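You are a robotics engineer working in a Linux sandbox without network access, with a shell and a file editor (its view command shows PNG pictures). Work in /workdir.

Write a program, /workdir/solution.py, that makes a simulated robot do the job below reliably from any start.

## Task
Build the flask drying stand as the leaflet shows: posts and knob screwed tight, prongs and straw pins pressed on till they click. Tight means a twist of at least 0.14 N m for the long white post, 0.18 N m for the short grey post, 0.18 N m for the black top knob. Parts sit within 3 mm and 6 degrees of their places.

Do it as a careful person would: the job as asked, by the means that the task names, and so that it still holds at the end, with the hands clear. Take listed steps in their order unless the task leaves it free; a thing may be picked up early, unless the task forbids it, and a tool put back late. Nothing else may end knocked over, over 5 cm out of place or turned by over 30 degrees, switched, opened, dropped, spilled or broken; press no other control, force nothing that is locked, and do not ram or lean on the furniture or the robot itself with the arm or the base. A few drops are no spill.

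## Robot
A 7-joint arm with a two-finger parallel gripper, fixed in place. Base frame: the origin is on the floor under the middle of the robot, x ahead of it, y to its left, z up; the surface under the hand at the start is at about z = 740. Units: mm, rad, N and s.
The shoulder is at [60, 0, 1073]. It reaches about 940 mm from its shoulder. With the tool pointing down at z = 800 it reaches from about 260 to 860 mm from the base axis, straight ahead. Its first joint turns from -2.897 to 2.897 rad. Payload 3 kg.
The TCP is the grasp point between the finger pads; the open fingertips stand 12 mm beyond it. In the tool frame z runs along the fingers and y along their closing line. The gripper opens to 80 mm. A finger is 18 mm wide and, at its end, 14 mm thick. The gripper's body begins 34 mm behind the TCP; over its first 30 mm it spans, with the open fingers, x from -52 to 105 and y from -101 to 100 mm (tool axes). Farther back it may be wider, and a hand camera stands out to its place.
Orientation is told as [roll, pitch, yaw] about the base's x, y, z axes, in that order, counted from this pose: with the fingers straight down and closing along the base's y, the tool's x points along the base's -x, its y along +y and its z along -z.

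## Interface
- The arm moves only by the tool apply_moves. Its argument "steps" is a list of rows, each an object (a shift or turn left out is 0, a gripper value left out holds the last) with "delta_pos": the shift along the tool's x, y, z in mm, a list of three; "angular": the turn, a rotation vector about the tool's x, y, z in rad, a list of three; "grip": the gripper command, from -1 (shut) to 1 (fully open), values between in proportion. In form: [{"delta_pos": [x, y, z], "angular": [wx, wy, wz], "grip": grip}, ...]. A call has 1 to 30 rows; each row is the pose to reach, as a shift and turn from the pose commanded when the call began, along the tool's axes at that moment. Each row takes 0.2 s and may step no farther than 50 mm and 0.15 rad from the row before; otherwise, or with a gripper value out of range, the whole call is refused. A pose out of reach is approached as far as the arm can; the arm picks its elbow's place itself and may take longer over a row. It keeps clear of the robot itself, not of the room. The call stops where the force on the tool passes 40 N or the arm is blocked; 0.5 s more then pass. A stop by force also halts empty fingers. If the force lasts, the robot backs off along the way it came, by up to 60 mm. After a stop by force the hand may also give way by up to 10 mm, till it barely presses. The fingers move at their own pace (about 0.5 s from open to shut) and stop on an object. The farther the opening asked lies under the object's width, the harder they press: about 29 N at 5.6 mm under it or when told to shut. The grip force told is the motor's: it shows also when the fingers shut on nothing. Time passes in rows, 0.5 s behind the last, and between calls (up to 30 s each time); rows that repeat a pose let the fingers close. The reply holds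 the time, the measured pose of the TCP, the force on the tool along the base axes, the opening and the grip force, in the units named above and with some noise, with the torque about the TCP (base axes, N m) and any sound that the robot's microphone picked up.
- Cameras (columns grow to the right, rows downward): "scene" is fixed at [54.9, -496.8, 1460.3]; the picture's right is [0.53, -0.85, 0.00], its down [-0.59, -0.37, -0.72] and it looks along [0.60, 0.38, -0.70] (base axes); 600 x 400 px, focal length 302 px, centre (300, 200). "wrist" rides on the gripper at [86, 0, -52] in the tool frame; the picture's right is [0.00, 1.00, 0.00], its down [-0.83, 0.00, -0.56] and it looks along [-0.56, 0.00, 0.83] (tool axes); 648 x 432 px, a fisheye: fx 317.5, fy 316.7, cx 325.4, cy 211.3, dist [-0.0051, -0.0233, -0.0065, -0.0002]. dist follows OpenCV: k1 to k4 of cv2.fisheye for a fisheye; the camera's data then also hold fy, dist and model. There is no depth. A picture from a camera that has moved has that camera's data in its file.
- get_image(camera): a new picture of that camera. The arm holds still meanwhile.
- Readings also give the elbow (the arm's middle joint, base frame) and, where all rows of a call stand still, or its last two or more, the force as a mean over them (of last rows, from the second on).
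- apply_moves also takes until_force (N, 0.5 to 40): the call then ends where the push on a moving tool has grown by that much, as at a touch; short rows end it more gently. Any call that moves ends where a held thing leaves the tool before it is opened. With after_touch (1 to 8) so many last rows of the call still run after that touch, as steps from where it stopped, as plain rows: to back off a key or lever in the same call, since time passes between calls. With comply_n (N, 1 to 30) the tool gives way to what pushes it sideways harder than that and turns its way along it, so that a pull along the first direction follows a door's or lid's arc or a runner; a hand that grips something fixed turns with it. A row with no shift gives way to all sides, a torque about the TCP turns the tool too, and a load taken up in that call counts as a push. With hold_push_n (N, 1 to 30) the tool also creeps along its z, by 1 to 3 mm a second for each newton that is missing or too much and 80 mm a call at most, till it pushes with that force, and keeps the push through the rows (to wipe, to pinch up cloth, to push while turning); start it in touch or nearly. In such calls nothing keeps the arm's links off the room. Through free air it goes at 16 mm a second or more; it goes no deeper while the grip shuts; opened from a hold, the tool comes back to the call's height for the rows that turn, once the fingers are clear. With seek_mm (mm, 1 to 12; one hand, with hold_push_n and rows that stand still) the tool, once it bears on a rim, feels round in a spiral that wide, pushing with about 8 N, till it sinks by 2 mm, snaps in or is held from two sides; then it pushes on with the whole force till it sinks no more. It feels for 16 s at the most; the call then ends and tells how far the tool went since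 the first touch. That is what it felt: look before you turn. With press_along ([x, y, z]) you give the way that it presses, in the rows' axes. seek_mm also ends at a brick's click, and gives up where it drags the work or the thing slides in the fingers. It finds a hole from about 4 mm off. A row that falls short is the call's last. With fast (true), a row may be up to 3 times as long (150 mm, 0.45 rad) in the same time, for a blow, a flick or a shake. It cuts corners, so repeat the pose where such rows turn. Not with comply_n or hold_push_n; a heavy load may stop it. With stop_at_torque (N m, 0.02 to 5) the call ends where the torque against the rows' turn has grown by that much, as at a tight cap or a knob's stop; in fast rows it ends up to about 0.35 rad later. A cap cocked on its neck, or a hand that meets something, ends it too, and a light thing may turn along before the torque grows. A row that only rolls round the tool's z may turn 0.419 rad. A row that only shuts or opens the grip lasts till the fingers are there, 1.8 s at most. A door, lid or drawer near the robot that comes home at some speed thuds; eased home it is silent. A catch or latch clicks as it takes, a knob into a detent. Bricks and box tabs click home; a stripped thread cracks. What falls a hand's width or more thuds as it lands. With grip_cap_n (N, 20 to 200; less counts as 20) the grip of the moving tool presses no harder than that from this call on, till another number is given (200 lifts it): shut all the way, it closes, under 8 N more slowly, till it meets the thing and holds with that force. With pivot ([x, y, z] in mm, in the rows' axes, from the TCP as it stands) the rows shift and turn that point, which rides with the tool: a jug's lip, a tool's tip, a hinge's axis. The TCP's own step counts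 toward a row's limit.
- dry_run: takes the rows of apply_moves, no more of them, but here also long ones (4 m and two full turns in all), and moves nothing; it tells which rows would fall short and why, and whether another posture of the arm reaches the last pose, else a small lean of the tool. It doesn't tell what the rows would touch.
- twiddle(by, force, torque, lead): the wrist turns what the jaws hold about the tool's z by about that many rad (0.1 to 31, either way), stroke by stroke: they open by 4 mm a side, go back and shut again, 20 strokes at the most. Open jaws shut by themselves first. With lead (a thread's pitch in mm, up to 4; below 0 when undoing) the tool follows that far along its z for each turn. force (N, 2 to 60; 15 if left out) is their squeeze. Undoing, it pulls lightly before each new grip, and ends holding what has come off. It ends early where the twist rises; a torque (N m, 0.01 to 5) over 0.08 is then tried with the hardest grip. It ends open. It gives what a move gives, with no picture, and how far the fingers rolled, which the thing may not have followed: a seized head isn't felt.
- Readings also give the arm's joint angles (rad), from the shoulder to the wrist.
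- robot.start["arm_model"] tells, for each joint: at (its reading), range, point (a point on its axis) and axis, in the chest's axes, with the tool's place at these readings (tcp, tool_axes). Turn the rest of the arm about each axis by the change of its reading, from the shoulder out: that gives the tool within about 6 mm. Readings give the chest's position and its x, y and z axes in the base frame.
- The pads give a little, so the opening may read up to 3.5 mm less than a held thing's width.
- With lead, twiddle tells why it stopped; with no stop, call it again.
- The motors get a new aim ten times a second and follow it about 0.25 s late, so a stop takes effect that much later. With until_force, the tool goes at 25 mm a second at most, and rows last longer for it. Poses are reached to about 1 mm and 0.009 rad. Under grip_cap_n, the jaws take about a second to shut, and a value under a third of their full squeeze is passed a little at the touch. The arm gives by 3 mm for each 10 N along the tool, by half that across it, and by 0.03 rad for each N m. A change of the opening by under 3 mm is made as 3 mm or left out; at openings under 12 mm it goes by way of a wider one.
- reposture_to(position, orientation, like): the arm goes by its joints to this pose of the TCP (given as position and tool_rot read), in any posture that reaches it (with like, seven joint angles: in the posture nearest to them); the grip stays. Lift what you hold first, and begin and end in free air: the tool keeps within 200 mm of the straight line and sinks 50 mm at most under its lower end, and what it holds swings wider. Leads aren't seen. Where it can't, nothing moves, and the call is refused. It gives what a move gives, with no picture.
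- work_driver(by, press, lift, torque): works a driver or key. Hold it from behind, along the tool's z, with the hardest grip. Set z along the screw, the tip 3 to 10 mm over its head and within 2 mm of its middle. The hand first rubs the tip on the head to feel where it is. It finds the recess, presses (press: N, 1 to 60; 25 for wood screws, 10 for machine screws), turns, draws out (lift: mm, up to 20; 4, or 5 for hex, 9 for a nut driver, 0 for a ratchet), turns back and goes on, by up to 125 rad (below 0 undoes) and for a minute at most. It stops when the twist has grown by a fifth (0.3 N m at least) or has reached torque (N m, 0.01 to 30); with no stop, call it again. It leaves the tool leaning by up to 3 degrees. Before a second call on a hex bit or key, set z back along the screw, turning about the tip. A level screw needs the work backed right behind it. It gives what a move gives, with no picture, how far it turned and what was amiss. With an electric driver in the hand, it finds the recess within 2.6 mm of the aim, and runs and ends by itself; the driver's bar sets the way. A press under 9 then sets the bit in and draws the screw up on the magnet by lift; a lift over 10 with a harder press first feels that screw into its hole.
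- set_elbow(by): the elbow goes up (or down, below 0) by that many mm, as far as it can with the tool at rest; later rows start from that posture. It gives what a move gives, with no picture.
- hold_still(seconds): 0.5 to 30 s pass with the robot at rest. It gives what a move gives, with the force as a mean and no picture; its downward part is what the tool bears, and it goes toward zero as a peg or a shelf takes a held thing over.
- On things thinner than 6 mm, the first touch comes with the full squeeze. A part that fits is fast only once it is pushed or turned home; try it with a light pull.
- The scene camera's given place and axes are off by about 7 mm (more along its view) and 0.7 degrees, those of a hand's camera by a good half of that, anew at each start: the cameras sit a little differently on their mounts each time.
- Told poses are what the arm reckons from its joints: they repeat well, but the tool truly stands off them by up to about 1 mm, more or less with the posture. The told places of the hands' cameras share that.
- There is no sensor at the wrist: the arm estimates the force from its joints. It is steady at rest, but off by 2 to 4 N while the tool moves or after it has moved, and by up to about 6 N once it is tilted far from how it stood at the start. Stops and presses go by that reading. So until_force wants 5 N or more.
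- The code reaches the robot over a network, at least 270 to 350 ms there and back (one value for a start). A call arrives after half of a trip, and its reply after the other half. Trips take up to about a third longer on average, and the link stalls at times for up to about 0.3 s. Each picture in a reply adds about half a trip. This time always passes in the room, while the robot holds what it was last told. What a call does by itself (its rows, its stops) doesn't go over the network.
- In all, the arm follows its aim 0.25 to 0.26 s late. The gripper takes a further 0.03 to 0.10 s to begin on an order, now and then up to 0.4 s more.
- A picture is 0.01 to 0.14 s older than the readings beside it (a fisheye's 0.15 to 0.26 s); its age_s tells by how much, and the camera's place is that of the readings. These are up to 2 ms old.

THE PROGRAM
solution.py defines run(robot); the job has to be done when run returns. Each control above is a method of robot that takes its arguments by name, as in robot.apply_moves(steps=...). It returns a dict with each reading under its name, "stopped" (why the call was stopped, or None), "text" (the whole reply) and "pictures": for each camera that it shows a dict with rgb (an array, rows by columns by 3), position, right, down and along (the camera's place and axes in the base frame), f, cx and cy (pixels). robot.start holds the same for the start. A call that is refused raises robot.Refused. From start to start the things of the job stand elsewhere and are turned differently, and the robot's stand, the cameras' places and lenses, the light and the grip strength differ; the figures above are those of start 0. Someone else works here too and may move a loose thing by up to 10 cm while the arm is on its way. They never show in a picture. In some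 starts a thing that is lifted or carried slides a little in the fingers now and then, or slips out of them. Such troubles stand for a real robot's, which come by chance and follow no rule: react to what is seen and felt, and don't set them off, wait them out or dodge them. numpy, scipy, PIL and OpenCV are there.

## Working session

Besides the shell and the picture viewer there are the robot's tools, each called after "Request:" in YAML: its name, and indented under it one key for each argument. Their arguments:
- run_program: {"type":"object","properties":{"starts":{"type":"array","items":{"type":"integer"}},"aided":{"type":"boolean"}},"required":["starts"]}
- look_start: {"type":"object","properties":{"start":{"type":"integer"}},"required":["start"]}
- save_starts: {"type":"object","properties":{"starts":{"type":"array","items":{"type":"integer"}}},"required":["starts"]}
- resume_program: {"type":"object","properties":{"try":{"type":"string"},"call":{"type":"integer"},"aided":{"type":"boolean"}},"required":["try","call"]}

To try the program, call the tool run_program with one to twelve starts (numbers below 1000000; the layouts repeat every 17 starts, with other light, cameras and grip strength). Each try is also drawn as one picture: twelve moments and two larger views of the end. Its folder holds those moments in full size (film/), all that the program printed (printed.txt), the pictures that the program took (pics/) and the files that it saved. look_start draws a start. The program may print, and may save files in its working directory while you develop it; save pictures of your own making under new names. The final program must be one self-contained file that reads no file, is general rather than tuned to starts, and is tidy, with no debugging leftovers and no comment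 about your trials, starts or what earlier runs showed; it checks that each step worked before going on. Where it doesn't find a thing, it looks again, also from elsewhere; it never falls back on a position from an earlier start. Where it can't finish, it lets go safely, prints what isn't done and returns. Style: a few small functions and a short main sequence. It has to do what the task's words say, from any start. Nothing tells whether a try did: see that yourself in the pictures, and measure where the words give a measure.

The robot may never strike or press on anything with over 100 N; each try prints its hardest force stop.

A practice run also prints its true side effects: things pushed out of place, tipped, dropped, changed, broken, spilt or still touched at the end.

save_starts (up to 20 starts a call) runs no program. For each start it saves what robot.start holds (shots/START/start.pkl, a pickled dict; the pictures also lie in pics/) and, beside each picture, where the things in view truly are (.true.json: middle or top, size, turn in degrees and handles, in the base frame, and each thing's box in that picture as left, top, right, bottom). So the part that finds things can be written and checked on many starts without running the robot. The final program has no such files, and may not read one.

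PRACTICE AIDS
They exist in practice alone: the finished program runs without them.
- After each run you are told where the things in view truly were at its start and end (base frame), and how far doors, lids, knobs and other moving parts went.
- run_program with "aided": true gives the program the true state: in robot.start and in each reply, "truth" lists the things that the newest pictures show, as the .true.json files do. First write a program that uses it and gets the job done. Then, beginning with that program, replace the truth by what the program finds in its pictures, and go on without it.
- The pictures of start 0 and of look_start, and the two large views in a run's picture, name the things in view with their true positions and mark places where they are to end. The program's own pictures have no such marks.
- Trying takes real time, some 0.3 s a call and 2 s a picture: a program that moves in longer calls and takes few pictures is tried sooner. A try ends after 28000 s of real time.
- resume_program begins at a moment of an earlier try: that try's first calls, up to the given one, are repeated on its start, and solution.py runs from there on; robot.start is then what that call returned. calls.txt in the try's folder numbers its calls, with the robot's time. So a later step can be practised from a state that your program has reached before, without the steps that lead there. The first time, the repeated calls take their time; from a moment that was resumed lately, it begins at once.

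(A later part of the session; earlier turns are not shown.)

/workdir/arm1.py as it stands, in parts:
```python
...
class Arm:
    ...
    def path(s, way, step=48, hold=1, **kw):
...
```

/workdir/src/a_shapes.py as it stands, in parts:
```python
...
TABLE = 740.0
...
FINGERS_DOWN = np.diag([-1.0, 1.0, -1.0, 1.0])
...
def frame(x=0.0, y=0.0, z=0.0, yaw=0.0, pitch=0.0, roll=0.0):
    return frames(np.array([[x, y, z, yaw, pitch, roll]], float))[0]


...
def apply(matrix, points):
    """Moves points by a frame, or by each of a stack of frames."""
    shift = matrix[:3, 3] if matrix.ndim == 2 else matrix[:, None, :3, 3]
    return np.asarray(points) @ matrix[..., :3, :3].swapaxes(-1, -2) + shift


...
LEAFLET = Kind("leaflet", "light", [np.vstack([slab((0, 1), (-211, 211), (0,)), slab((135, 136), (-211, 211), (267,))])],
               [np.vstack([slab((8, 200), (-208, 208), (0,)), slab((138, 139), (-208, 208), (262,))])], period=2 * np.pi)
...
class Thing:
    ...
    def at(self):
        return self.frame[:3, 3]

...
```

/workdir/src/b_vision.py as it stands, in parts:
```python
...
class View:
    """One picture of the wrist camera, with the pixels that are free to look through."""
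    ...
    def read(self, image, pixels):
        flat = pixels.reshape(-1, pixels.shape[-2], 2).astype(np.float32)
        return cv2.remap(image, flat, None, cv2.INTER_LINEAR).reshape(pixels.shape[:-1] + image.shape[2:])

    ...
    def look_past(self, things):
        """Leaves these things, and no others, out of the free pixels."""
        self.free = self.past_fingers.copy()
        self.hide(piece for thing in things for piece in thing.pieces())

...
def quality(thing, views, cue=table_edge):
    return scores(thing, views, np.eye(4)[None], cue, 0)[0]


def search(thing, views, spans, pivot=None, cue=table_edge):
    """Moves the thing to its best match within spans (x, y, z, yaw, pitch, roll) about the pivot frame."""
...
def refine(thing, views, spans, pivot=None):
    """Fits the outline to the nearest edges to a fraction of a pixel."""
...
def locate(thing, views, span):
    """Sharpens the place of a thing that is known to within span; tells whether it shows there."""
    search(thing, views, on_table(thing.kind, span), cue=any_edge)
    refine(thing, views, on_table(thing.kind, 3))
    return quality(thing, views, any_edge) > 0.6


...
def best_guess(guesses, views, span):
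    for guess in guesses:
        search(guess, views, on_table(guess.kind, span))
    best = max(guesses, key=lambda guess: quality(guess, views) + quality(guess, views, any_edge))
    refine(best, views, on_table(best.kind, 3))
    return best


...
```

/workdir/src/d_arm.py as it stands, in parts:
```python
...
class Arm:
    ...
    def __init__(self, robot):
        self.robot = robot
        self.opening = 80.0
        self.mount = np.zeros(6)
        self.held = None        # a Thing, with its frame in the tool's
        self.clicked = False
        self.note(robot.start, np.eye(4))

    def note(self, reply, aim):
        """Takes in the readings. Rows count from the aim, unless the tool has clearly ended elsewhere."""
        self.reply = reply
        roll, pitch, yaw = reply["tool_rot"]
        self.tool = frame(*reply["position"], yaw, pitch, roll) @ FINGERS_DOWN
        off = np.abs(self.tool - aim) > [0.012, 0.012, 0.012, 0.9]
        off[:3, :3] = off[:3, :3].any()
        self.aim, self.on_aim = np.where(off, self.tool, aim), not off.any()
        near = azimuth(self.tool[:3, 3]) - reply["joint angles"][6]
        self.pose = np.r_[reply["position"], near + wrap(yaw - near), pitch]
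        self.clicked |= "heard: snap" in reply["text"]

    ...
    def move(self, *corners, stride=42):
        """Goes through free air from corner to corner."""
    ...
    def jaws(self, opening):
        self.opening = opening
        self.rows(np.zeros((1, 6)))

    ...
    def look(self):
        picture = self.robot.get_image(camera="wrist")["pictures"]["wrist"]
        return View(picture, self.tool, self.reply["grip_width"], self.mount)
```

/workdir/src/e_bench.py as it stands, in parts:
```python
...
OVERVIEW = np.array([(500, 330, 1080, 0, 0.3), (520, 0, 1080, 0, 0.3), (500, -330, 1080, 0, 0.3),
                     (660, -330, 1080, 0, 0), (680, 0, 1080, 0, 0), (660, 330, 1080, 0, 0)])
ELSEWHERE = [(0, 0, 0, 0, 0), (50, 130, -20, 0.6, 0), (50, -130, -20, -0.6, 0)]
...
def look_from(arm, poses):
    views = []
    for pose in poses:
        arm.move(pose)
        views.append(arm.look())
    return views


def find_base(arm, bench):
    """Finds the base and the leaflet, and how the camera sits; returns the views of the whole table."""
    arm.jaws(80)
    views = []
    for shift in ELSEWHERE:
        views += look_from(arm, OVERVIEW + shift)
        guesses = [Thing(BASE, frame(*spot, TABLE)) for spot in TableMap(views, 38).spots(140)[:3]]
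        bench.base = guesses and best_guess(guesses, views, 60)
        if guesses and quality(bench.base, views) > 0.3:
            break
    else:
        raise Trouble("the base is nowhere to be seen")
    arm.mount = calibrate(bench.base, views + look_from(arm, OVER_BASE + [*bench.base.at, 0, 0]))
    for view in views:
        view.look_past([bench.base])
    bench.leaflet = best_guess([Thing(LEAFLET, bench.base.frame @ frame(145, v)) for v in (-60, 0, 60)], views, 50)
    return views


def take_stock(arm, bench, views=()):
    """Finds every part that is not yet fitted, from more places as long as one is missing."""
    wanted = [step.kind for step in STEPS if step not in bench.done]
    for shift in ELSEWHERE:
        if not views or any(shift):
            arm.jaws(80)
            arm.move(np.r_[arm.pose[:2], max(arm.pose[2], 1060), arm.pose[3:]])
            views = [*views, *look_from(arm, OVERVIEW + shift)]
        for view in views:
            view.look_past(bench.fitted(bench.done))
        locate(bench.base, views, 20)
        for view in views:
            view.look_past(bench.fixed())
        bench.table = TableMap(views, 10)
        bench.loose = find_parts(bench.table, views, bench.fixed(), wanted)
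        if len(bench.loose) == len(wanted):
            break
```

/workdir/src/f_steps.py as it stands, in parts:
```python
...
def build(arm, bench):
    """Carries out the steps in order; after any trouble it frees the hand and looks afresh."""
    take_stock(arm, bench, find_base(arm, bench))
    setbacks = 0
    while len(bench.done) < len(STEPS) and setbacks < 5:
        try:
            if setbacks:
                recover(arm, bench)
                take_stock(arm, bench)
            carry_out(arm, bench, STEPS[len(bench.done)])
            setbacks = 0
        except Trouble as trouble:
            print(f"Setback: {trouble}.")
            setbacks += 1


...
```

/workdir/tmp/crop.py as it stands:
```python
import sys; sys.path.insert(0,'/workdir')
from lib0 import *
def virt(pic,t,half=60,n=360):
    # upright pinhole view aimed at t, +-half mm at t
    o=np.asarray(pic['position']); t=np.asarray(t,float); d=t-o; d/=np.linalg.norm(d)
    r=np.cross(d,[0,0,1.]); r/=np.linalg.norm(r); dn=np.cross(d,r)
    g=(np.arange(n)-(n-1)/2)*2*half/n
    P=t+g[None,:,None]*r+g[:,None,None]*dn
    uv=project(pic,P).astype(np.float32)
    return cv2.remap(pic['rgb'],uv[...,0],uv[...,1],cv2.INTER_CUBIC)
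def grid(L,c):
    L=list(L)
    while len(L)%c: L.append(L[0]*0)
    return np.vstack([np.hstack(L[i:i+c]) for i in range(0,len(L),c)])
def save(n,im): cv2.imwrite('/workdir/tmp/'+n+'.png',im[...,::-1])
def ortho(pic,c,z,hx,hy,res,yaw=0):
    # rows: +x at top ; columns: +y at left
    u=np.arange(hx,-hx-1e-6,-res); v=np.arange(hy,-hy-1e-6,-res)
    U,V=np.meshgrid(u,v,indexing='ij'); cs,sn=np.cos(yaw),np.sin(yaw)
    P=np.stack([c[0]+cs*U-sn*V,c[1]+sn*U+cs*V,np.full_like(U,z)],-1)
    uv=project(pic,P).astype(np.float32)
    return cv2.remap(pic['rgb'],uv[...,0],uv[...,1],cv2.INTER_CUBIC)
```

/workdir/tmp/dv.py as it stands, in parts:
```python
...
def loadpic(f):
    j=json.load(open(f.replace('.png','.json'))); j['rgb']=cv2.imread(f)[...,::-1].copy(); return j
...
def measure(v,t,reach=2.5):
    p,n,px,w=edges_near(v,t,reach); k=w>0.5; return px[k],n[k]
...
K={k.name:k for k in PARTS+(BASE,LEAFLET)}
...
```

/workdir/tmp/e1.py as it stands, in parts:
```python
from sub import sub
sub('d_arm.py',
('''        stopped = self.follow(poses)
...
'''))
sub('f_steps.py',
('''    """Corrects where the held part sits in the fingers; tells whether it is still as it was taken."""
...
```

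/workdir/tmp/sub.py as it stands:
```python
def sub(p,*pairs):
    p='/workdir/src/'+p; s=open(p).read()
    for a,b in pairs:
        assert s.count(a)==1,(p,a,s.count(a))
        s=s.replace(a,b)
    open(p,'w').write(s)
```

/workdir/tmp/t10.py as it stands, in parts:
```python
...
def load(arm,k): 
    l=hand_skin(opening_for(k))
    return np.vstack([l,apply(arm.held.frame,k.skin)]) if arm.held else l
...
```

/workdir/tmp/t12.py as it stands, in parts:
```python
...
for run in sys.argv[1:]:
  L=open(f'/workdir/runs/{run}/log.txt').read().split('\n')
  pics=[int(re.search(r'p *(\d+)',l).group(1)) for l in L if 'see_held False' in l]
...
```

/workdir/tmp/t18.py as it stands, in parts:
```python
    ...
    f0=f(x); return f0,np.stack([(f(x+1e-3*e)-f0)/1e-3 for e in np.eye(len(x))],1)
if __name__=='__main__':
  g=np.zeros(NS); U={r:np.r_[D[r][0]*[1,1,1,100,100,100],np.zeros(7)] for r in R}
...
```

```bash
cd /workdir && cat src/z_dev.py tmp/dv.py tmp/sub.py tmp/t13.py tmp/t16.py tmp/t20.py; ls tmp; ls runs; cat tmp/lg; df -h . | tail -1
```

```text
# DEV ONLY
import time as _time, traceback as _tb
_log = open("log.txt", "w"); _state = {"n": 0, "pics": 0}
np.set_printoptions(precision=2, suppress=True, linewidth=200)
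def LOG(*a):
    print(f"[{_state['n']:4d} p{_state['pics']:3d} t{_state.get('t', 0):6.1f}]", *a, file=_log); _log.flush()
class _Spy:
    def __init__(self, robot): self._r = robot; self.start = robot.start; self.Refused = robot.Refused
    def __getattr__(self, name):
        f = getattr(self._r, name)
        def call(**k):
            r = f(**k); _state['n'] += 1; _state['t'] = r.get('time', _state.get('t', 0))
            if name == 'get_image': _state['pics'] += 1; LOG('    pic')
            else:
                heard = r['text'][r['text'].find('heard'):].split('\n')[0] if 'heard' in r['text'] else ''
                LOG('    ', name[:5], len(k.get('steps', [])), {a: b for a, b in k.items() if a not in ('steps', 'press_along')} or '', np.array(r['position']), np.array(r['tool_rot']), 'F', np.array(r['force']).round(0), 'Tz', r['wrist_torque'][2], 'w', r['grip_width'], 'j', np.array(r['joint angles'])[[2, 4, 5, 6]], r['stopped'] or '', heard)
            return r
        return call
def _wrap(name, show):
    f = globals()[name]
    def g(*a, **k):
        LOG('>', name, show(*a, **k))
        try: r = f(*a, **k)
        except Trouble as e: LOG('!', name, e); raise
        if name in ('see_held', 'line_up', 'fetch'): LOG('<', name, r, a[0].held.frame[:3, 3] if a[0].held else '')
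        if name == 'take_stock':
            LOG('< base', a[1].base.at, heading(a[1].base.frame), 'leaflet', a[1].leaflet.at, 'mount', a[0].mount)
            for t in a[1].loose: LOG('<  ', t.kind.name, t.at, round(heading(t.frame), 2))
        if name == 'carry_out': a[0].look()
        if name == 'line_up': LOG('< base', a[1].base.at, round(heading(a[1].base.frame), 4))
        return r
    globals()[name] = g
_wrap('carry_out', lambda arm, b, s: (STEPS.index(s), s.kind.name))
_wrap('pick_up', lambda arm, b, m: (m.thing.kind.name, m.thing.at, m.style, m.pick, m.place, round(m.gap)))
for _n in ('set_aside', 'see_held', 'line_up', 'engage', 'recover', 'take_stock', 'fetch'):
    _wrap(_n, lambda *a, **k: '')
import pickle as _pk
_B = []; _snaps = []
_binit = Bench.__init__
def _bi(self): _binit(self); _B.append(self)
Bench.__init__ = _bi
_look = Arm.look
def _lk(self):
    import sys
    v = _look(self); b = _B[0]; fr = sys._getframe(1)
    dump = lambda ts: [(t.kind.name, t.frame.copy()) for t in ts if t]
    tgt = fr.f_locals.get('thing')
    _snaps.append(dict(pic=_state['pics'], by=fr.f_code.co_name, tool=self.tool.copy(), w=self.reply['grip_width'], mount=self.mount.copy(), held=dump([self.held]),
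                       fixed=dump(b.fixed() if b.leaflet else []), loose=dump(b.loose), target=b.loose.index(tgt) if tgt in b.loose else None, done=len(b.done)))
    _pk.dump(_snaps, open('snaps.pkl', 'wb'))
    return v
Arm.look = _lk
_confirm = Bench.confirm
def _cf(self, view, target=None):
    try: _confirm(self, view, target)
    except Trouble as e:
        LOG('! confirm', e)
        if not LENIENT: raise
    if target: LOG('< target', target.at, round(heading(target.frame), 3))
Bench.confirm = _cf
LENIENT = False
_run = run
def run(robot):
    try: _run(_Spy(robot))
    except Exception: LOG(_tb.format_exc()); print('CRASH')
    LOG('cpu', _time.process_time())
import sys,pickle,json,glob,importlib,os
sys.path.insert(0,'/workdir/tmp')
src=''.join(open(f).read() for f in sorted(glob.glob('/workdir/src/[a-y]_*.py')))
exec(compile(src,'all','exec'))
from crop import save, grid as tile
from st import truth
np.set_printoptions(precision=2,suppress=True,linewidth=200)
def tool_of(p):
    A=np.c_[p['right'],p['down'],p['along']]; C=np.array([[0,1,0],[-0.8290,0,-0.5592],[-0.5592,0,0.8290]]).T
    T=np.eye(4); T[:3,:3]=Rotation.from_matrix(A@C.T).as_matrix(); T[:3,3]=np.array(p['position'])-T[:3,:3]@[86,0,-52]; return T
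def mkview(p,mount=np.zeros(6),w=80):
    v=View(p,tool_of(p),w,mount); v.rgb=p['rgb']; return v
def loadpic(f):
    j=json.load(open(f.replace('.png','.json'))); j['rgb']=cv2.imread(f)[...,::-1].copy(); return j
def zoom(v,things,n=420,half=None,edges=False):
    P=np.vstack(things[0].pieces()[:len(things[0].kind.body)]); uv=v.project(P); c=(uv.min(0)+uv.max(0))/2; half=half or (uv.max(0)-uv.min(0)).max()/2*1.25+4
    s=n/2/half; M=np.array([[-s,0,n/2+s*c[0]],[0,-s,n/2+s*c[1]]])
    im=cv2.warpAffine(v.rgb,M,(n,n),flags=cv2.INTER_CUBIC)
    for t in things:
        p,nn,m=v.outline(t,half/25)
        for q in v.project(p): cv2.circle(im,tuple(np.round((M@[*q,1])*16).astype(int)),18,(255,0,0),-1,cv2.LINE_AA,4)
    return im
def overlay(v,things):
    im=v.rgb.copy(); im[v.free==0]//=2
    for t in things:
        for q in v.project(v.outline(t)[0]): 
            x,y=np.round(q).astype(int)
            if 0<=x<648 and 0<=y<432: im[y,x]=(255,0,0)
    return im[::-1,::-1].copy()
from scipy.spatial import cKDTree
def measure(v,t,reach=2.5):
    p,n,px,w=edges_near(v,t,reach); k=w>0.5; return px[k],n[k]
def icp(v,t,obs):
    px,n0=obs
    if not len(px): return np.zeros(0)
    p,n,m=v.outline(t,1); uv=v.project(p); d,i=cKDTree(np.c_[uv,3*n]).query(np.c_[px,3*n0]); return np.clip(((uv[i]-px)*n[i]).sum(1),-4,4)
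def survey_of(s):
    m=np.load(f'/workdir/tmp/m{s}.npy'); P=pickle.load(open(f'/workdir/runs/011_start{s}/P.pkl','rb'))
    return [mkview(p,m[:6]) for p in P],Thing(BASE,frame(m[6],m[7],740,m[8]))

NAMES={'green prong tip':TIP,'brush cup':CUP,'green lid dish':DISH,'flask prong':PRONG,'straw pin':PIN,'long white post':LONG_POST,'short grey post':GREY_POST,'white drip tray':TRAY,'black top knob':KNOB,'seal hanger':HANGER}
DBG=[]
K={k.name:k for k in PARTS+(BASE,LEAFLET)}
def world(s): return [Thing(K[n],f) for n,f in pickle.load(open(f'/workdir/tmp/w{s}.pkl','rb'))]
def topview(W,title='',extra=None,sc=0.55):
    im=np.full((int(760*sc),int(1200*sc),3),255,np.uint8); c=W[0].at
    px=lambda P:np.c_[(c[1]+600-P[:,1])*sc,(c[0]+280-P[:,0])*sc].astype(np.int32)
    col={'light':(150,150,150),'dark':(0,0,0),'green':(40,130,60),'lime':(100,230,0),'orange':(255,130,0)}
    for t in W:
        for p in t.pieces(): cv2.fillConvexPoly(im,cv2.convexHull(px(p)),(80,80,255) if t.kind is PRONG else (220,220,160) if t.kind is LEAFLET else col[t.kind.colour])
    if extra is not None:
        for q in px(extra): cv2.circle(im,tuple(q),0,(255,0,0))
    cv2.circle(im,tuple(px(SHOULDER[None])[0]),int(795*sc),(255,0,0)); cv2.putText(im,title,(5,20),0,0.6,(0,0,0)); return im
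def snaps(run,by=None):
    d=f'/workdir/runs/{run}'; F=sorted(glob.glob(d+'/pics/*_wrist.png'),key=lambda f:int(os.path.basename(f).split('_')[0])); mk=lambda L:[Thing(K[n],f.copy()) for n,f in L]
    for s in pickle.load(open(d+'/snaps.pkl','rb')):
        if by and s['by'] not in by: continue
        p=loadpic(F[s['pic']]); v=View(p,s['tool'],s['w'],s['mount']); v.rgb=p['rgb']
        s=dict(s,fixed=mk(s['fixed']),loose=mk(s['loose']),held=(mk(s['held']) or [None])[0]); s['view']=v
        yield s
def sub(p,*pairs):
    p='/workdir/src/'+p; s=open(p).read()
    for a,b in pairs:
        assert s.count(a)==1,(p,a,s.count(a))
        s=s.replace(a,b)
    open(p,'w').write(s)
from dv import *
for run in sys.argv[1:]:
  print(run); last=None
  for s in snaps(run,['line_up','set_aside','pick_up']):
    if s['by']=='pick_up': last=None; continue
    if last is not None: continue
    last=1
    v=s['view']; t=Thing(s['held'].kind,s['tool']@s['held'].frame); f0=t.frame.copy(); v.look_past([]); q0=quality(t,[v],any_edge)
    L=np.array([[1,0,0,0],[0,1,0,0],[0,0,1,0],[0,0,0,1.]]); piv=frame(*s['tool'][:3,3],np.arctan2(-s['tool'][0,1],s['tool'][1,1]))
    a=Thing(t.kind,f0); search(a,[v],(3,2,0,0,0,0),piv,any_edge); refine(a,[v],(2,1,0,0.05 if t.kind is HANGER else 0,0,0),piv); qa=quality(a,[v],any_edge)
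    b=Thing(t.kind,f0); search(b,[v],(3,1,9,0,0,0),piv,any_edge); refine(b,[v],(1.5,1,3,0.05 if t.kind is HANGER else 0,0.02,0),piv); qb=quality(b,[v],any_edge)
    inv=np.linalg.inv(piv); d=lambda x:(inv@x.frame)[:3,3]-(inv@f0)[:3,3]
    print('  %3d %-10s %-16s q0 %.2f xy'%(s['pic'],s['by'],t.kind.name,q0),d(a)[:2].round(1),'%.2f'%qa,' xyz',d(b).round(1),'tilt %.2f'%np.arcsin((inv@b.frame)[0,2]),'%.2f'%qb,'<<<' if np.abs(d(b)).max()>2 else '')
from dv import *
TR={9:{(45,-112):(769,-233),(45,112):(771,-9),(-45,-112):(679,-232),(-45,112):(681,-8)},
10:{(45,-112):(821,-331),(45,112):(819,-107),(-45,-112):(731,-331),(-45,112):(729,-107.5)},
11:{(45,-112):(771,-131),(45,112):(771,93),(-45,-112):(681,-131.5),(-45,112):(681,92.5)},
13:{(45,-112):(771,-31),(45,112):(770,193),(-45,-112):(681,-32),(-45,112):(680,192.5)},
14:{(45,-112):(770,-133),(45,112):(772,91),(-45,-112):(680.5,-132),(-45,112):(682,92)},
16:{(45,-112):(770,-132),(45,112):(770,92),(-45,-112):(680,-132),(-45,112):(680,92)}}
WH=Kind('p','light',PRONG.body+PRONG.faint); TOP=Kind('p','light',[lathe((6,100),(6,127)),PRONG.faint[1]],[PRONG.faint[0]])
for st in TR:
  B0=None; last=None
  for s in snaps(f'022_start{st}',['line_up']):
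    if B0 is None: B0=s['fixed'][0].frame.copy()
    if s['held'].kind is not TIP: continue
    step=STEPS[s['done']]; uv=tuple(step.seat[:2,3].astype(int)); tr=np.array(TR[st][uv])
    v=s['view']; t=Thing(TIP,s['tool']@s['held'].frame); out=[]
    for kind in (WH,TOP):
        p=Thing(kind,B0@frame(*uv,38)); v.look_past(s['loose']+[f for f in s['fixed'][2:] if np.linalg.norm(f.at-p.at)>10]+[t])
        search(p,[v],(4,4,0,0,0,0),cue=any_edge); refine(p,[v],(2,2,0,0,0,0)); out+=[(p.at[:2]-tr).round(1),'%.2f'%quality(p,[v],any_edge)]
    print(st,s['pic'],uv,'init',((B0@step.seat)[:2,3]-tr).round(1),'run',((s['fixed'][0].frame@step.seat)[:2,3]-tr).round(1),*out)
from dv import *
import time
g,U=pickle.load(open('ba_out.pkl','rb')); out={}
for run in list(U)[int(sys.argv[1])::2]:
    S=[]
    for s in snaps(run,['look_from']):
        S.append(s)
        if len(S)==10: break
    V=[s['view'] for s in S]; t0=time.time()
    B=best_guess([Thing(BASE, frame(*spot, TABLE)) for spot in TableMap(V[:6], 38).spots(140)[:3]],V[:6],60)
    m=calibrate(B,V); print(run,m*[1,1,1,100,100,100]-U[run][:6],B.at,round(B.at[2]-740-U[run][12],2),round(time.time()-t0),flush=True); out[run]=(m,B.frame)
pickle.dump(out,open(f'cal{sys.argv[1]}.pkl','wb'))
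R11.pkl
a.png
b.png
ba.pkl
ba.py
ba_out.pkl
before
cal0.npy
cal0.pkl
cal1.pkl
crop.py
det.pkl
dv.py
e1.py
e2.py
in1.npy
in10.npy
in11.npy
in12.npy
in2.npy
in3.npy
in4.npy
in5.npy
in6.npy
in7.npy
in8.npy
in9.npy
lg
m0.npy
m1.npy
m1.py
m10.npy
m11.npy
m12.npy
m2.npy
m2.py
m3.npy
m4.npy
m5.npy
m6.npy
m7.npy
m8.npy
m9.npy
mont.py
o1.txt
o2.txt
ov.py
p0.png
p1.png
p10.png
p11.png
p12.png
p13.png
p14.png
p15.png
p2.png
p3.png
p4.png
p5.png
p6.png
p7.png
p8.png
p9.png
pm.py
sc0.png
sc1.png
sc2.png
st.py
sub.py
t1.py
t10.py
t11.py
t12.py
t13.py
t14.py
t15.py
t16.py
t17.py
t18.py
t19.py
t2.py
t20.py
t3.py
t4.py
t5.py
t6.py
t7.py
t8.py
t9.py
w1.pkl
w10.pkl
w11.pkl
w12.pkl
w2.pkl
w3.pkl
w4.pkl
w5.pkl
w6.pkl
w7.pkl
w8.pkl
w9.pkl
wr0.png
wr1.png
wr2.png
x_elbow.py
x_screw.py
x_settle.py
x_touch.py
002_start1
003_start0
004_start0
005_start0
006_start0
007_start0
008_start0
009_start0
010_start0
011_start1
011_start10
011_start11
011_start12
011_start2
011_start3
011_start4
011_start5
011_start6
011_start7
011_start8
011_start9
013_start0
013_start17
013_start34
013_start51
014_start34
015_start1
015_start2
015_start4
015_start5
016_start1
017_start11
018_start1
018_start2
018_start3
018_start4
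018_start5
018_start6
018_start7
018_start8
019_start4
020_start1
020_start2
020_start3
020_start4
020_start7
020_start8
021_start1
022_start10
022_start11
022_start12
022_start13
022_start14
022_start15
022_start16
022_start17
022_start22
022_start9
#!/bin/bash
# lg run_start pattern after [occurrence]
f=/workdir/runs/$1/log.txt; n=$(grep -n -- "$2" $f | sed -n "${4:-1}p" | cut -d: -f1); sed -n "$n,$((n+$3))p" $f | sed -E 's/ +/ /g; s/array//g; s/stopped in row ([0-9]+): the force on the tool changed.*as the tool got/TOUCH\1/; s/stopped in row ([0-9]+): the torque grew.*measured one/TORQUE\1/' | cut -c1-${W:-190}
/dev/vda        252G  3.0G   79G   4% /
```

View /workdir/start0/pics/000_scene.png

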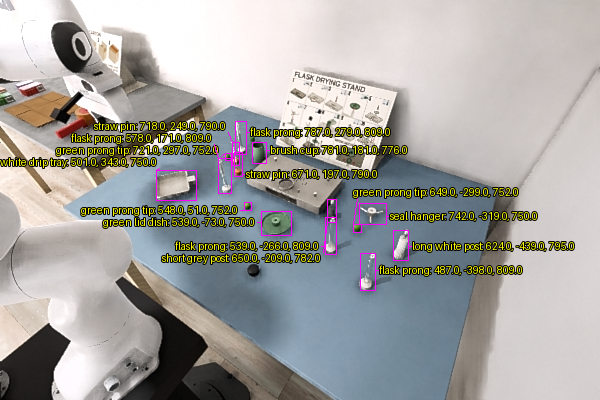

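```bash
cd /workdir/tmp && cat > e3.py <<'EOF'
from sub import sub
sub('d_arm.py',
('''        self.mount = np.zeros(6)
''','''        self.mount = np.zeros(6)
        self.offset = np.zeros(3)       # what the told positions have too much
'''),
('''        roll, pitch, yaw = reply["tool_rot"]
        self.tool = frame(*reply["position"], yaw, pitch, roll) @ FINGERS_DOWN
''','''        position, (roll, pitch, yaw) = reply["position"] - self.offset, reply["tool_rot"]
        self.tool = frame(*position, yaw, pitch, roll) @ FINGERS_DOWN
'''),
('''np.r_[reply["position"], near''','''np.r_[position, near'''),
('''        return View(picture, self.tool,''','''        return View(dict(picture, position=picture["position"] - self.offset), self.tool,'''))
sub('e_bench.py',
('''    """Finds the base and the leaflet, and how the camera sits; returns the views of the whole table."""''',
 '''    """Finds the base and the leaflet, how the camera sits and how high the table is."""'''),
('''    for view in views:
        view.look_past([bench.base])
    bench.leaflet = best_guess([Thing(LEAFLET, bench.base.frame @ frame(145, v)) for v in (-60, 0, 60)], views, 50)
    return views
''','''    for view in views:
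        view.look_past([bench.base])
    bench.leaflet = best_guess([Thing(LEAFLET, bench.base.frame @ frame(145, v)) for v in (-60, 0, 60)], views, 50)
    arm.offset[2] = bench.base.at[2] - TABLE
    arm.note(arm.reply, frame(*-arm.offset) @ arm.aim)
    bench.base.at[2] = bench.leaflet.at[2] = TABLE
'''),
('''def take_stock(arm, bench, views=()):''','''def take_stock(arm, bench):'''),
('''    for shift in ELSEWHERE:
        if not views or any(shift):
            arm.jaws(80)
            arm.move(np.r_[arm.pose[:2], max(arm.pose[2], 1060), arm.pose[3:]])
            views = [*views, *look_from(arm, OVERVIEW + shift)]
''','''    views = []
    arm.move(np.r_[arm.pose[:2], max(arm.pose[2], 1060), arm.pose[3:]])
    arm.jaws(80)
    for shift in ELSEWHERE:
        views += look_from(arm, OVERVIEW + shift)
'''))
sub('f_steps.py',('''    take_stock(arm, bench, find_base(arm, bench))
''','''    find_base(arm, bench)
    take_stock(arm, bench)
'''))
sub('z_dev.py',("mount=self.mount.copy(),","mount=self.mount.copy(), offset=self.offset.copy(),"),("'mount', a[0].mount)","'mount', a[0].mount, a[0].offset)"))
EOF
python e3.py && python - <<'EOF'
s=open('/workdir/tmp/dv.py').read()
s=s[:s.index('def snaps(')]+'''CAL={**pickle.load(open('/workdir/tmp/cal0.pkl','rb')),**pickle.load(open('/workdir/tmp/cal1.pkl','rb'))}
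def snaps(run,by=None,pics=None):
    d=f'/workdir/runs/{run}'; F=sorted(glob.glob(d+'/pics/*_wrist.png'),key=lambda f:int(os.path.basename(f).split('_')[0])); mk=lambda L:[Thing(K[n],f.copy()) for n,f in L]
    for s in pickle.load(open(d+'/snaps.pkl','rb')):
        if by and s['by'] not in by: continue
        if pics is not None and s['pic'] not in pics: continue
        if run in CAL:
            off=np.array([0,0,CAL[run][1][2,3]-740]); s=dict(s,mount=CAL[run][0],offset=off,tool=frame(*-off)@s['tool'])
        p=loadpic(F[s['pic']]); p['position']=p['position']-s['offset']; v=View(p,s['tool'],s['w'],s['mount']); v.rgb=p['rgb']
        s=dict(s,fixed=mk(s['fixed']),loose=mk(s['loose']),held=(mk(s['held']) or [None])[0]); s['view']=v
        yield s
'''
open('/workdir/tmp/dv.py','w').write(s)
EOF
./lg 022_start9 '> pick_up' 32 16; cat ../shots/0/pics/*scene*.true.json | python -c "
import json,sys
j=json.load(sys.stdin)
print(type(j)); 
for t in (j if isinstance(j,list) else j.get('things',[])): print(t)"
```

```text
[ 447 p 79 t 854.2] > pick_up ('flask prong', ([431.65, 153.45, 740. ]), (0, 0), ([431.65, 153.45, 858. , 0.39, 0. ]), ([683.31, -8.8 , 896. , -0.36, 0. ]), 25)
[ 448 p 79 t 856.2] apply 1 [ 683.1 -231.7 950.7] [ 0. -0.01 0.34] F [-1. -1. -0.] Tz -0.07 w 30.0 j [ 0.13 -0.06 0.94 -0.66] 
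[ 449 p 79 t 860.3] apply 16 [430.7 152.1 980.9] [0.01 0.01 0.39] F [ 1. -1. 1.] Tz -0.04 w 30.0 j [ 0.45 0.21 0.82 -0.16] 
[ 450 p 80 t 860.3] pic
[ 450 p 80 t 860.3] < target [433.65 154.6 740. ] 0.0
[ 451 p 80 t 862.8] apply 5 [434.3 155.5 903.6] [ 0. -0. 0.39] F [-1. -1. 1.] Tz 0.0 w 30.0 j [ 0.5 0.12 0.55 -0.09] 
[ 452 p 81 t 862.8] pic
[ 452 p 81 t 862.8] < target [432.93 154.26 740. ] 0.0
[ 453 p 81 t 865.1] apply 4 [433.8 153.7 870.7] [ 0. -0. 0.39] F [ 0. -1. 0.] Tz -0.05 w 30.0 j [ 0.5 0.02 0.43 -0.02] 
[ 454 p 81 t 866.6] apply 3 [433.8 154.2 858.4] [ 0. -0. 0.39] F [ 0. -2. 0.] Tz -0.07 w 30.0 j [ 0.5 -0.03 0.4 0.02] 
[ 455 p 81 t 867.8] apply 1 [433.8 154.2 858.4] [ 0. -0. 0.39] F [ 0. -2. 0.] Tz -0.07 w 11.3 j [ 0.5 -0.03 0.4 0.02] 
[ 456 p 81 t 869.3] apply 3 [433.1 154.8 873.5] [ 0. -0. 0.39] F [-0. -2. 0.] Tz 0.03 w 11.3 j [ 0.5 0.03 0.44 -0.02] 
[ 456 p 81 t 869.3] < fetch -0.3631794996247375 [ 1.26 -0.24 118.4 ]
[ 456 p 81 t 869.3] > line_up 
[ 457 p 81 t 873.1] apply 14 [684.9 -8.7 939.9] [ 0. -0.01 -0.36] F [ 0. -0. -0.] Tz 0.06 w 11.3 j [ 0.29 -0.14 0.85 0.44] 
[ 458 p 82 t 873.1] pic
[ 458 p 82 t 873.1] > see_held 
[ 458 p 82 t 873.1] < see_held True [ 1.33 0.3 118.4 ]
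[ 459 p 82 t 875.3] apply 3 [685.1 -7.5 913.7] [ 0. -0.01 -0.36] F [ 0. -1. -1.] Tz 0.0 w 11.3 j [ 0.28 -0.16 0.8 0.46] 
[ 460 p 83 t 875.3] pic
[ 460 p 83 t 875.3] > see_held 
[ 460 p 83 t 875.3] < see_held True [ 1.28 0.25 118.4 ]
[ 461 p 83 t 877.2] apply 2 [683.5 -7.3 913.6] [ 0. -0.01 -0.36] F [ 1. -1. -1.] Tz 0.01 w 11.3 j [ 0.28 -0.16 0.8 0.46] 
[ 461 p 83 t 877.2] < line_up [684.09 -8.04 896.4 -0.36 -0. ] [ 1.28 0.25 118.4 ]
[ 461 p 83 t 877.2] < base [ 728.39 -119.54 740. ] -0.0003
[ 461 p 83 t 877.2] > engage 
[ 462 p 83 t 879.4] apply 12 {'until_force': 10} [683.8 -6.3 910.6] [ 0. -0.01 -0.36] F [ 0. -1. 1.] Tz -0.06 w 11.3 j [ 0.28 -0.16 0.79 0.46] TOUCH7 
[ 463 p 83 t 881.5] apply 10 {'until_force': 10} [683.5 -6.9 910.2] [ 0. -0.01 -0.36] F [ 1. -2. 0.] Tz -0.12 w 11.3 j [ 0.28 -0.16 0.79 0.46] TOUCH5 
[ 464 p 83 t 882.7] apply 2 [683.2 -6.9 913.3] [ 0. -0.01 -0.36] F [ 1. -1. 0.] Tz 0.0 w 11.3 j [ 0.28 -0.16 0.8 0.45] 
[ 465 p 83 t 884.0] apply 2 [682.6 -6.2 913.3] [ 0. -0.01 -0.36] F [ 1. -2. -0.] Tz -0.05 w 11.3 j [ 0.28 -0.16 0.79 0.46] 
[ 466 p 83 t 886.4] apply 12 {'until_force': 10} [682.5 -5.9 910.5] [ 0. -0.01 -0.36] F [-0. -1. 2.] Tz -0.01 w 11.3 j [ 0.28 -0.16 0.79 0.46] TOUCH7 
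[ 467 p 83 t 888.2] apply 10 {'until_force': 10} [682.3 -5.7 910.5] [ 0. -0.01 -0.36] F [ 0. -1. 0.] Tz -0.05 w 11.3 j [ 0.28 -0.16 0.79 0.46] TOUCH5 
[ 468 p 83 t 889.5] apply 2 [681.1 -5.7 912.7] [ 0. -0.01 -0.36] F [ 0. -1. -0.] Tz -0.03 w 11.3 j [ 0.28 -0.16 0.79 0.46] 
<class 'dict'>
{'name': 'white drip tray', 'centre': [501.0, 343.0, 750.0], 'size': [122.0, 135.0, 20.0], 'yaw': 53.0, 'tilt': 0, 'foot_top_z': [740.0, 760.0], 'box': [156, 170, 196, 200]}
{'name': 'green prong tip', 'centre': [877.0, 295.0, 752.0], 'size': [21.0, 21.0, 24.0], 'yaw': -163.0, 'tilt': 0, 'foot_top_z': [740.0, 764.0]}
{'name': 'green prong tip', 'centre': [721.0, 297.0, 752.0], 'size': [21.0, 21.0, 24.0], 'yaw': -58.0, 'tilt': 0, 'foot_top_z': [740.0, 764.0], 'box': [225, 153, 231, 160]}
{'name': 'green prong tip', 'centre': [649.0, -299.0, 752.0], 'size': [21.0, 21.0, 24.0], 'yaw': 76.0, 'tilt': 0, 'foot_top_z': [740.0, 764.0], 'box': [353, 224, 361, 232]}
{'name': 'green prong tip', 'centre': [548.0, 51.0, 752.0], 'size': [21.0, 21.0, 24.0], 'yaw': 33.0, 'tilt': 0, 'foot_top_z': [740.0, 764.0], 'box': [244, 202, 251, 210]}
{'name': 'brush cup', 'centre': [781.0, 181.0, 776.0], 'size': [46.0, 46.0, 72.0], 'yaw': 166.0, 'tilt': 0, 'foot_top_z': [740.0, 812.0], 'box': [252, 142, 266, 163]}
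{'name': 'green lid dish', 'centre': [539.0, -73.0, 750.0], 'size': [96.0, 96.0, 20.0], 'yaw': -103.0, 'tilt': 0, 'foot_top_z': [740.0, 760.0], 'box': [261, 211, 291, 235]}
{'name': 'seal hanger', 'centre': [742.0, -319.0, 750.0], 'size': [90.0, 78.0, 20.0], 'yaw': 48.0, 'tilt': 0, 'foot_top_z': [740.0, 760.0], 'box': [359, 203, 386, 224]}
{'name': 'flask prong', 'centre': [578.0, 171.0, 809.0], 'size': [30.0, 30.0, 139.0], 'yaw': 19.0, 'tilt': 0, 'foot_top_z': [740.0, 879.0], 'box': [218, 158, 231, 193]}
{'name': 'flask prong', 'centre': [787.0, 279.0, 809.0], 'size': [30.0, 30.0, 139.0], 'yaw': 68.0, 'tilt': 0, 'foot_top_z': [740.0, 879.0], 'box': [235, 121, 246, 154]}
{'name': 'flask prong', 'centre': [539.0, -266.0, 809.0], 'size': [30.0, 30.0, 139.0], 'yaw': 100.0, 'tilt': 0, 'foot_top_z': [740.0, 879.0], 'box': [325, 217, 336, 254]}
{'name': 'flask prong', 'centre': [487.0, -398.0, 809.0], 'size': [30.0, 30.0, 139.0], 'yaw': 78.0, 'tilt': 0, 'foot_top_z': [740.0, 879.0], 'box': [360, 253, 375, 290]}
{'name': 'straw pin', 'centre': [671.0, 197.0, 790.0], 'size': [23.0, 23.0, 100.0], 'yaw': -56.0, 'tilt': 0, 'foot_top_z': [740.0, 840.0], 'box': [234, 152, 242, 176]}
{'name': 'straw pin', 'centre': [718.0, 249.0, 790.0], 'size': [23.0, 23.0, 100.0], 'yaw': -124.0, 'tilt': 0, 'foot_top_z': [740.0, 840.0], 'box': [232, 142, 239, 165]}
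{'name': 'long white post', 'centre': [624.0, -439.0, 795.0], 'size': [28.0, 28.0, 110.0], 'yaw': 20.0, 'tilt': 0, 'foot_top_z': [740.0, 850.0], 'box': [393, 230, 408, 260]}
{'name': 'short grey post', 'centre': [650.0, -209.0, 782.0], 'size': [28.0, 28.0, 84.0], 'yaw': -50.0, 'tilt': 0, 'foot_top_z': [740.0, 824.0], 'box': [327, 199, 336, 222]}
```

```bash
cd /workdir/tmp && cat > t21.py <<'EOF'
# dataset of picks: table views + held views
from dv import *
import re
def picks(run):
    L=open(f'/workdir/runs/{run}/log.txt').read().split('\n'); out=[]; cur=None
    num=lambda s:np.array(s.split(),float)
    for l in L:
        m=re.match(r'\[\s*(\d+) p\s*(\d+) t',l)
        if not m: continue
        pic=int(m.group(2))
        if '> pick_up' in l: cur=dict(table=[],held=[],grip=None,tgt=None,name=l.split("'")[1]); out.append(cur)
        elif cur is None: continue
        elif '< target' in l: cur['tgt']=num(l[l.index('target [')+8:l.rindex(']')]+' '+l[l.rindex(']')+1:])
        elif l.endswith('pic'): cur['table' if cur['grip'] is None else 'held'].append(pic)
        elif 'apply 1 ' in l and len(cur['table'])==2 and cur['grip'] is None:
            g=re.findall(r'\[([-\d\. e]+)\]',l); cur['grip']=np.r_[num(g[0]),num(g[1])]
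        elif '> engage' in l or '> recover' in l or '> carry_out' in l or '> take_stock' in l: cur=None
    return [c for c in out if c['grip'] is not None and c['held']]
if __name__=='__main__':
  out=[]
  for run in list(CAL)[int(sys.argv[1])::2]:
    for c in picks(run):
        S=list(snaps(run,pics=c['table']+c['held'][:2])); H=[s for s in S[2:] if s['held'] and s['by'] in('line_up','set_aside')]
        if not H: continue
        kind=H[0]['held'].kind; t=Thing(kind,frame(*c['tgt']))
        G=t.frame@np.linalg.inv(H[0]['held'].frame); G[:3,3]=c['grip'][:3]-S[0]['offset']
        for s in S[:2]: s['view'].look_past(s['fixed']+[o for k,o in enumerate(s['loose']) if k!=s['target']])
        if not locate(t,[s['view'] for s in S[:2]],5): continue
        rec=dict(run=run,kind=kind.name,G=G,t=t.frame.copy(),obs=[],pics=[s['pic'] for s in S])
        for s in S[:2]:
            u=Thing(kind,t.frame); refine(u,[s['view']],(1,1,0,0,0,0)); rec['obs'].append(('t',s['view'],measure(s['view'],u),u.frame))
        hold=np.linalg.inv(G)@t.frame; rec['dy']=apply(hold,kind.grip)[1]; hold[1,3]-=rec['dy']
        for s in H:
            v=s['view']; v.look_past([]); u=Thing(kind,s['tool']@hold); search(u,[v],(2.1,2.1,2.1,0,0,0),cue=any_edge); refine(u,[v],(1,1,2,0.01*bool(kind.period),0.01,0.01))
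            if quality(u,[v],any_edge)>0.6: rec['obs'].append(('h',v,measure(v,u),u.frame))
        for o in rec['obs']:
            v=o[1]; v.light=v.colour=v.rgb=v.past_fingers=None; v.free=cv2.imencode('.png',v.free)[1]
        rec['obs']=[(a,v.__dict__,m,f) for a,v,m,f in rec['obs']]; out.append(rec)
    print(run,len(out),flush=True)
  pickle.dump(out,open(f'pk{sys.argv[1]}.pkl','wb'))
EOF
(python t21.py 0 > o1.txt 2>&1 &) ; python t21.py 1; sleep 20; cat o1.txt
```

```text
020_start3 16
022_start9 37
022_start13 60
022_start17 66
020_start4 88
022_start10 113
022_start14 133
022_start22 143
020_start1 19
020_start7 27
022_start11 48
022_start15 52
020_start2 71
020_start8 89
022_start12 94
022_start16 115
```

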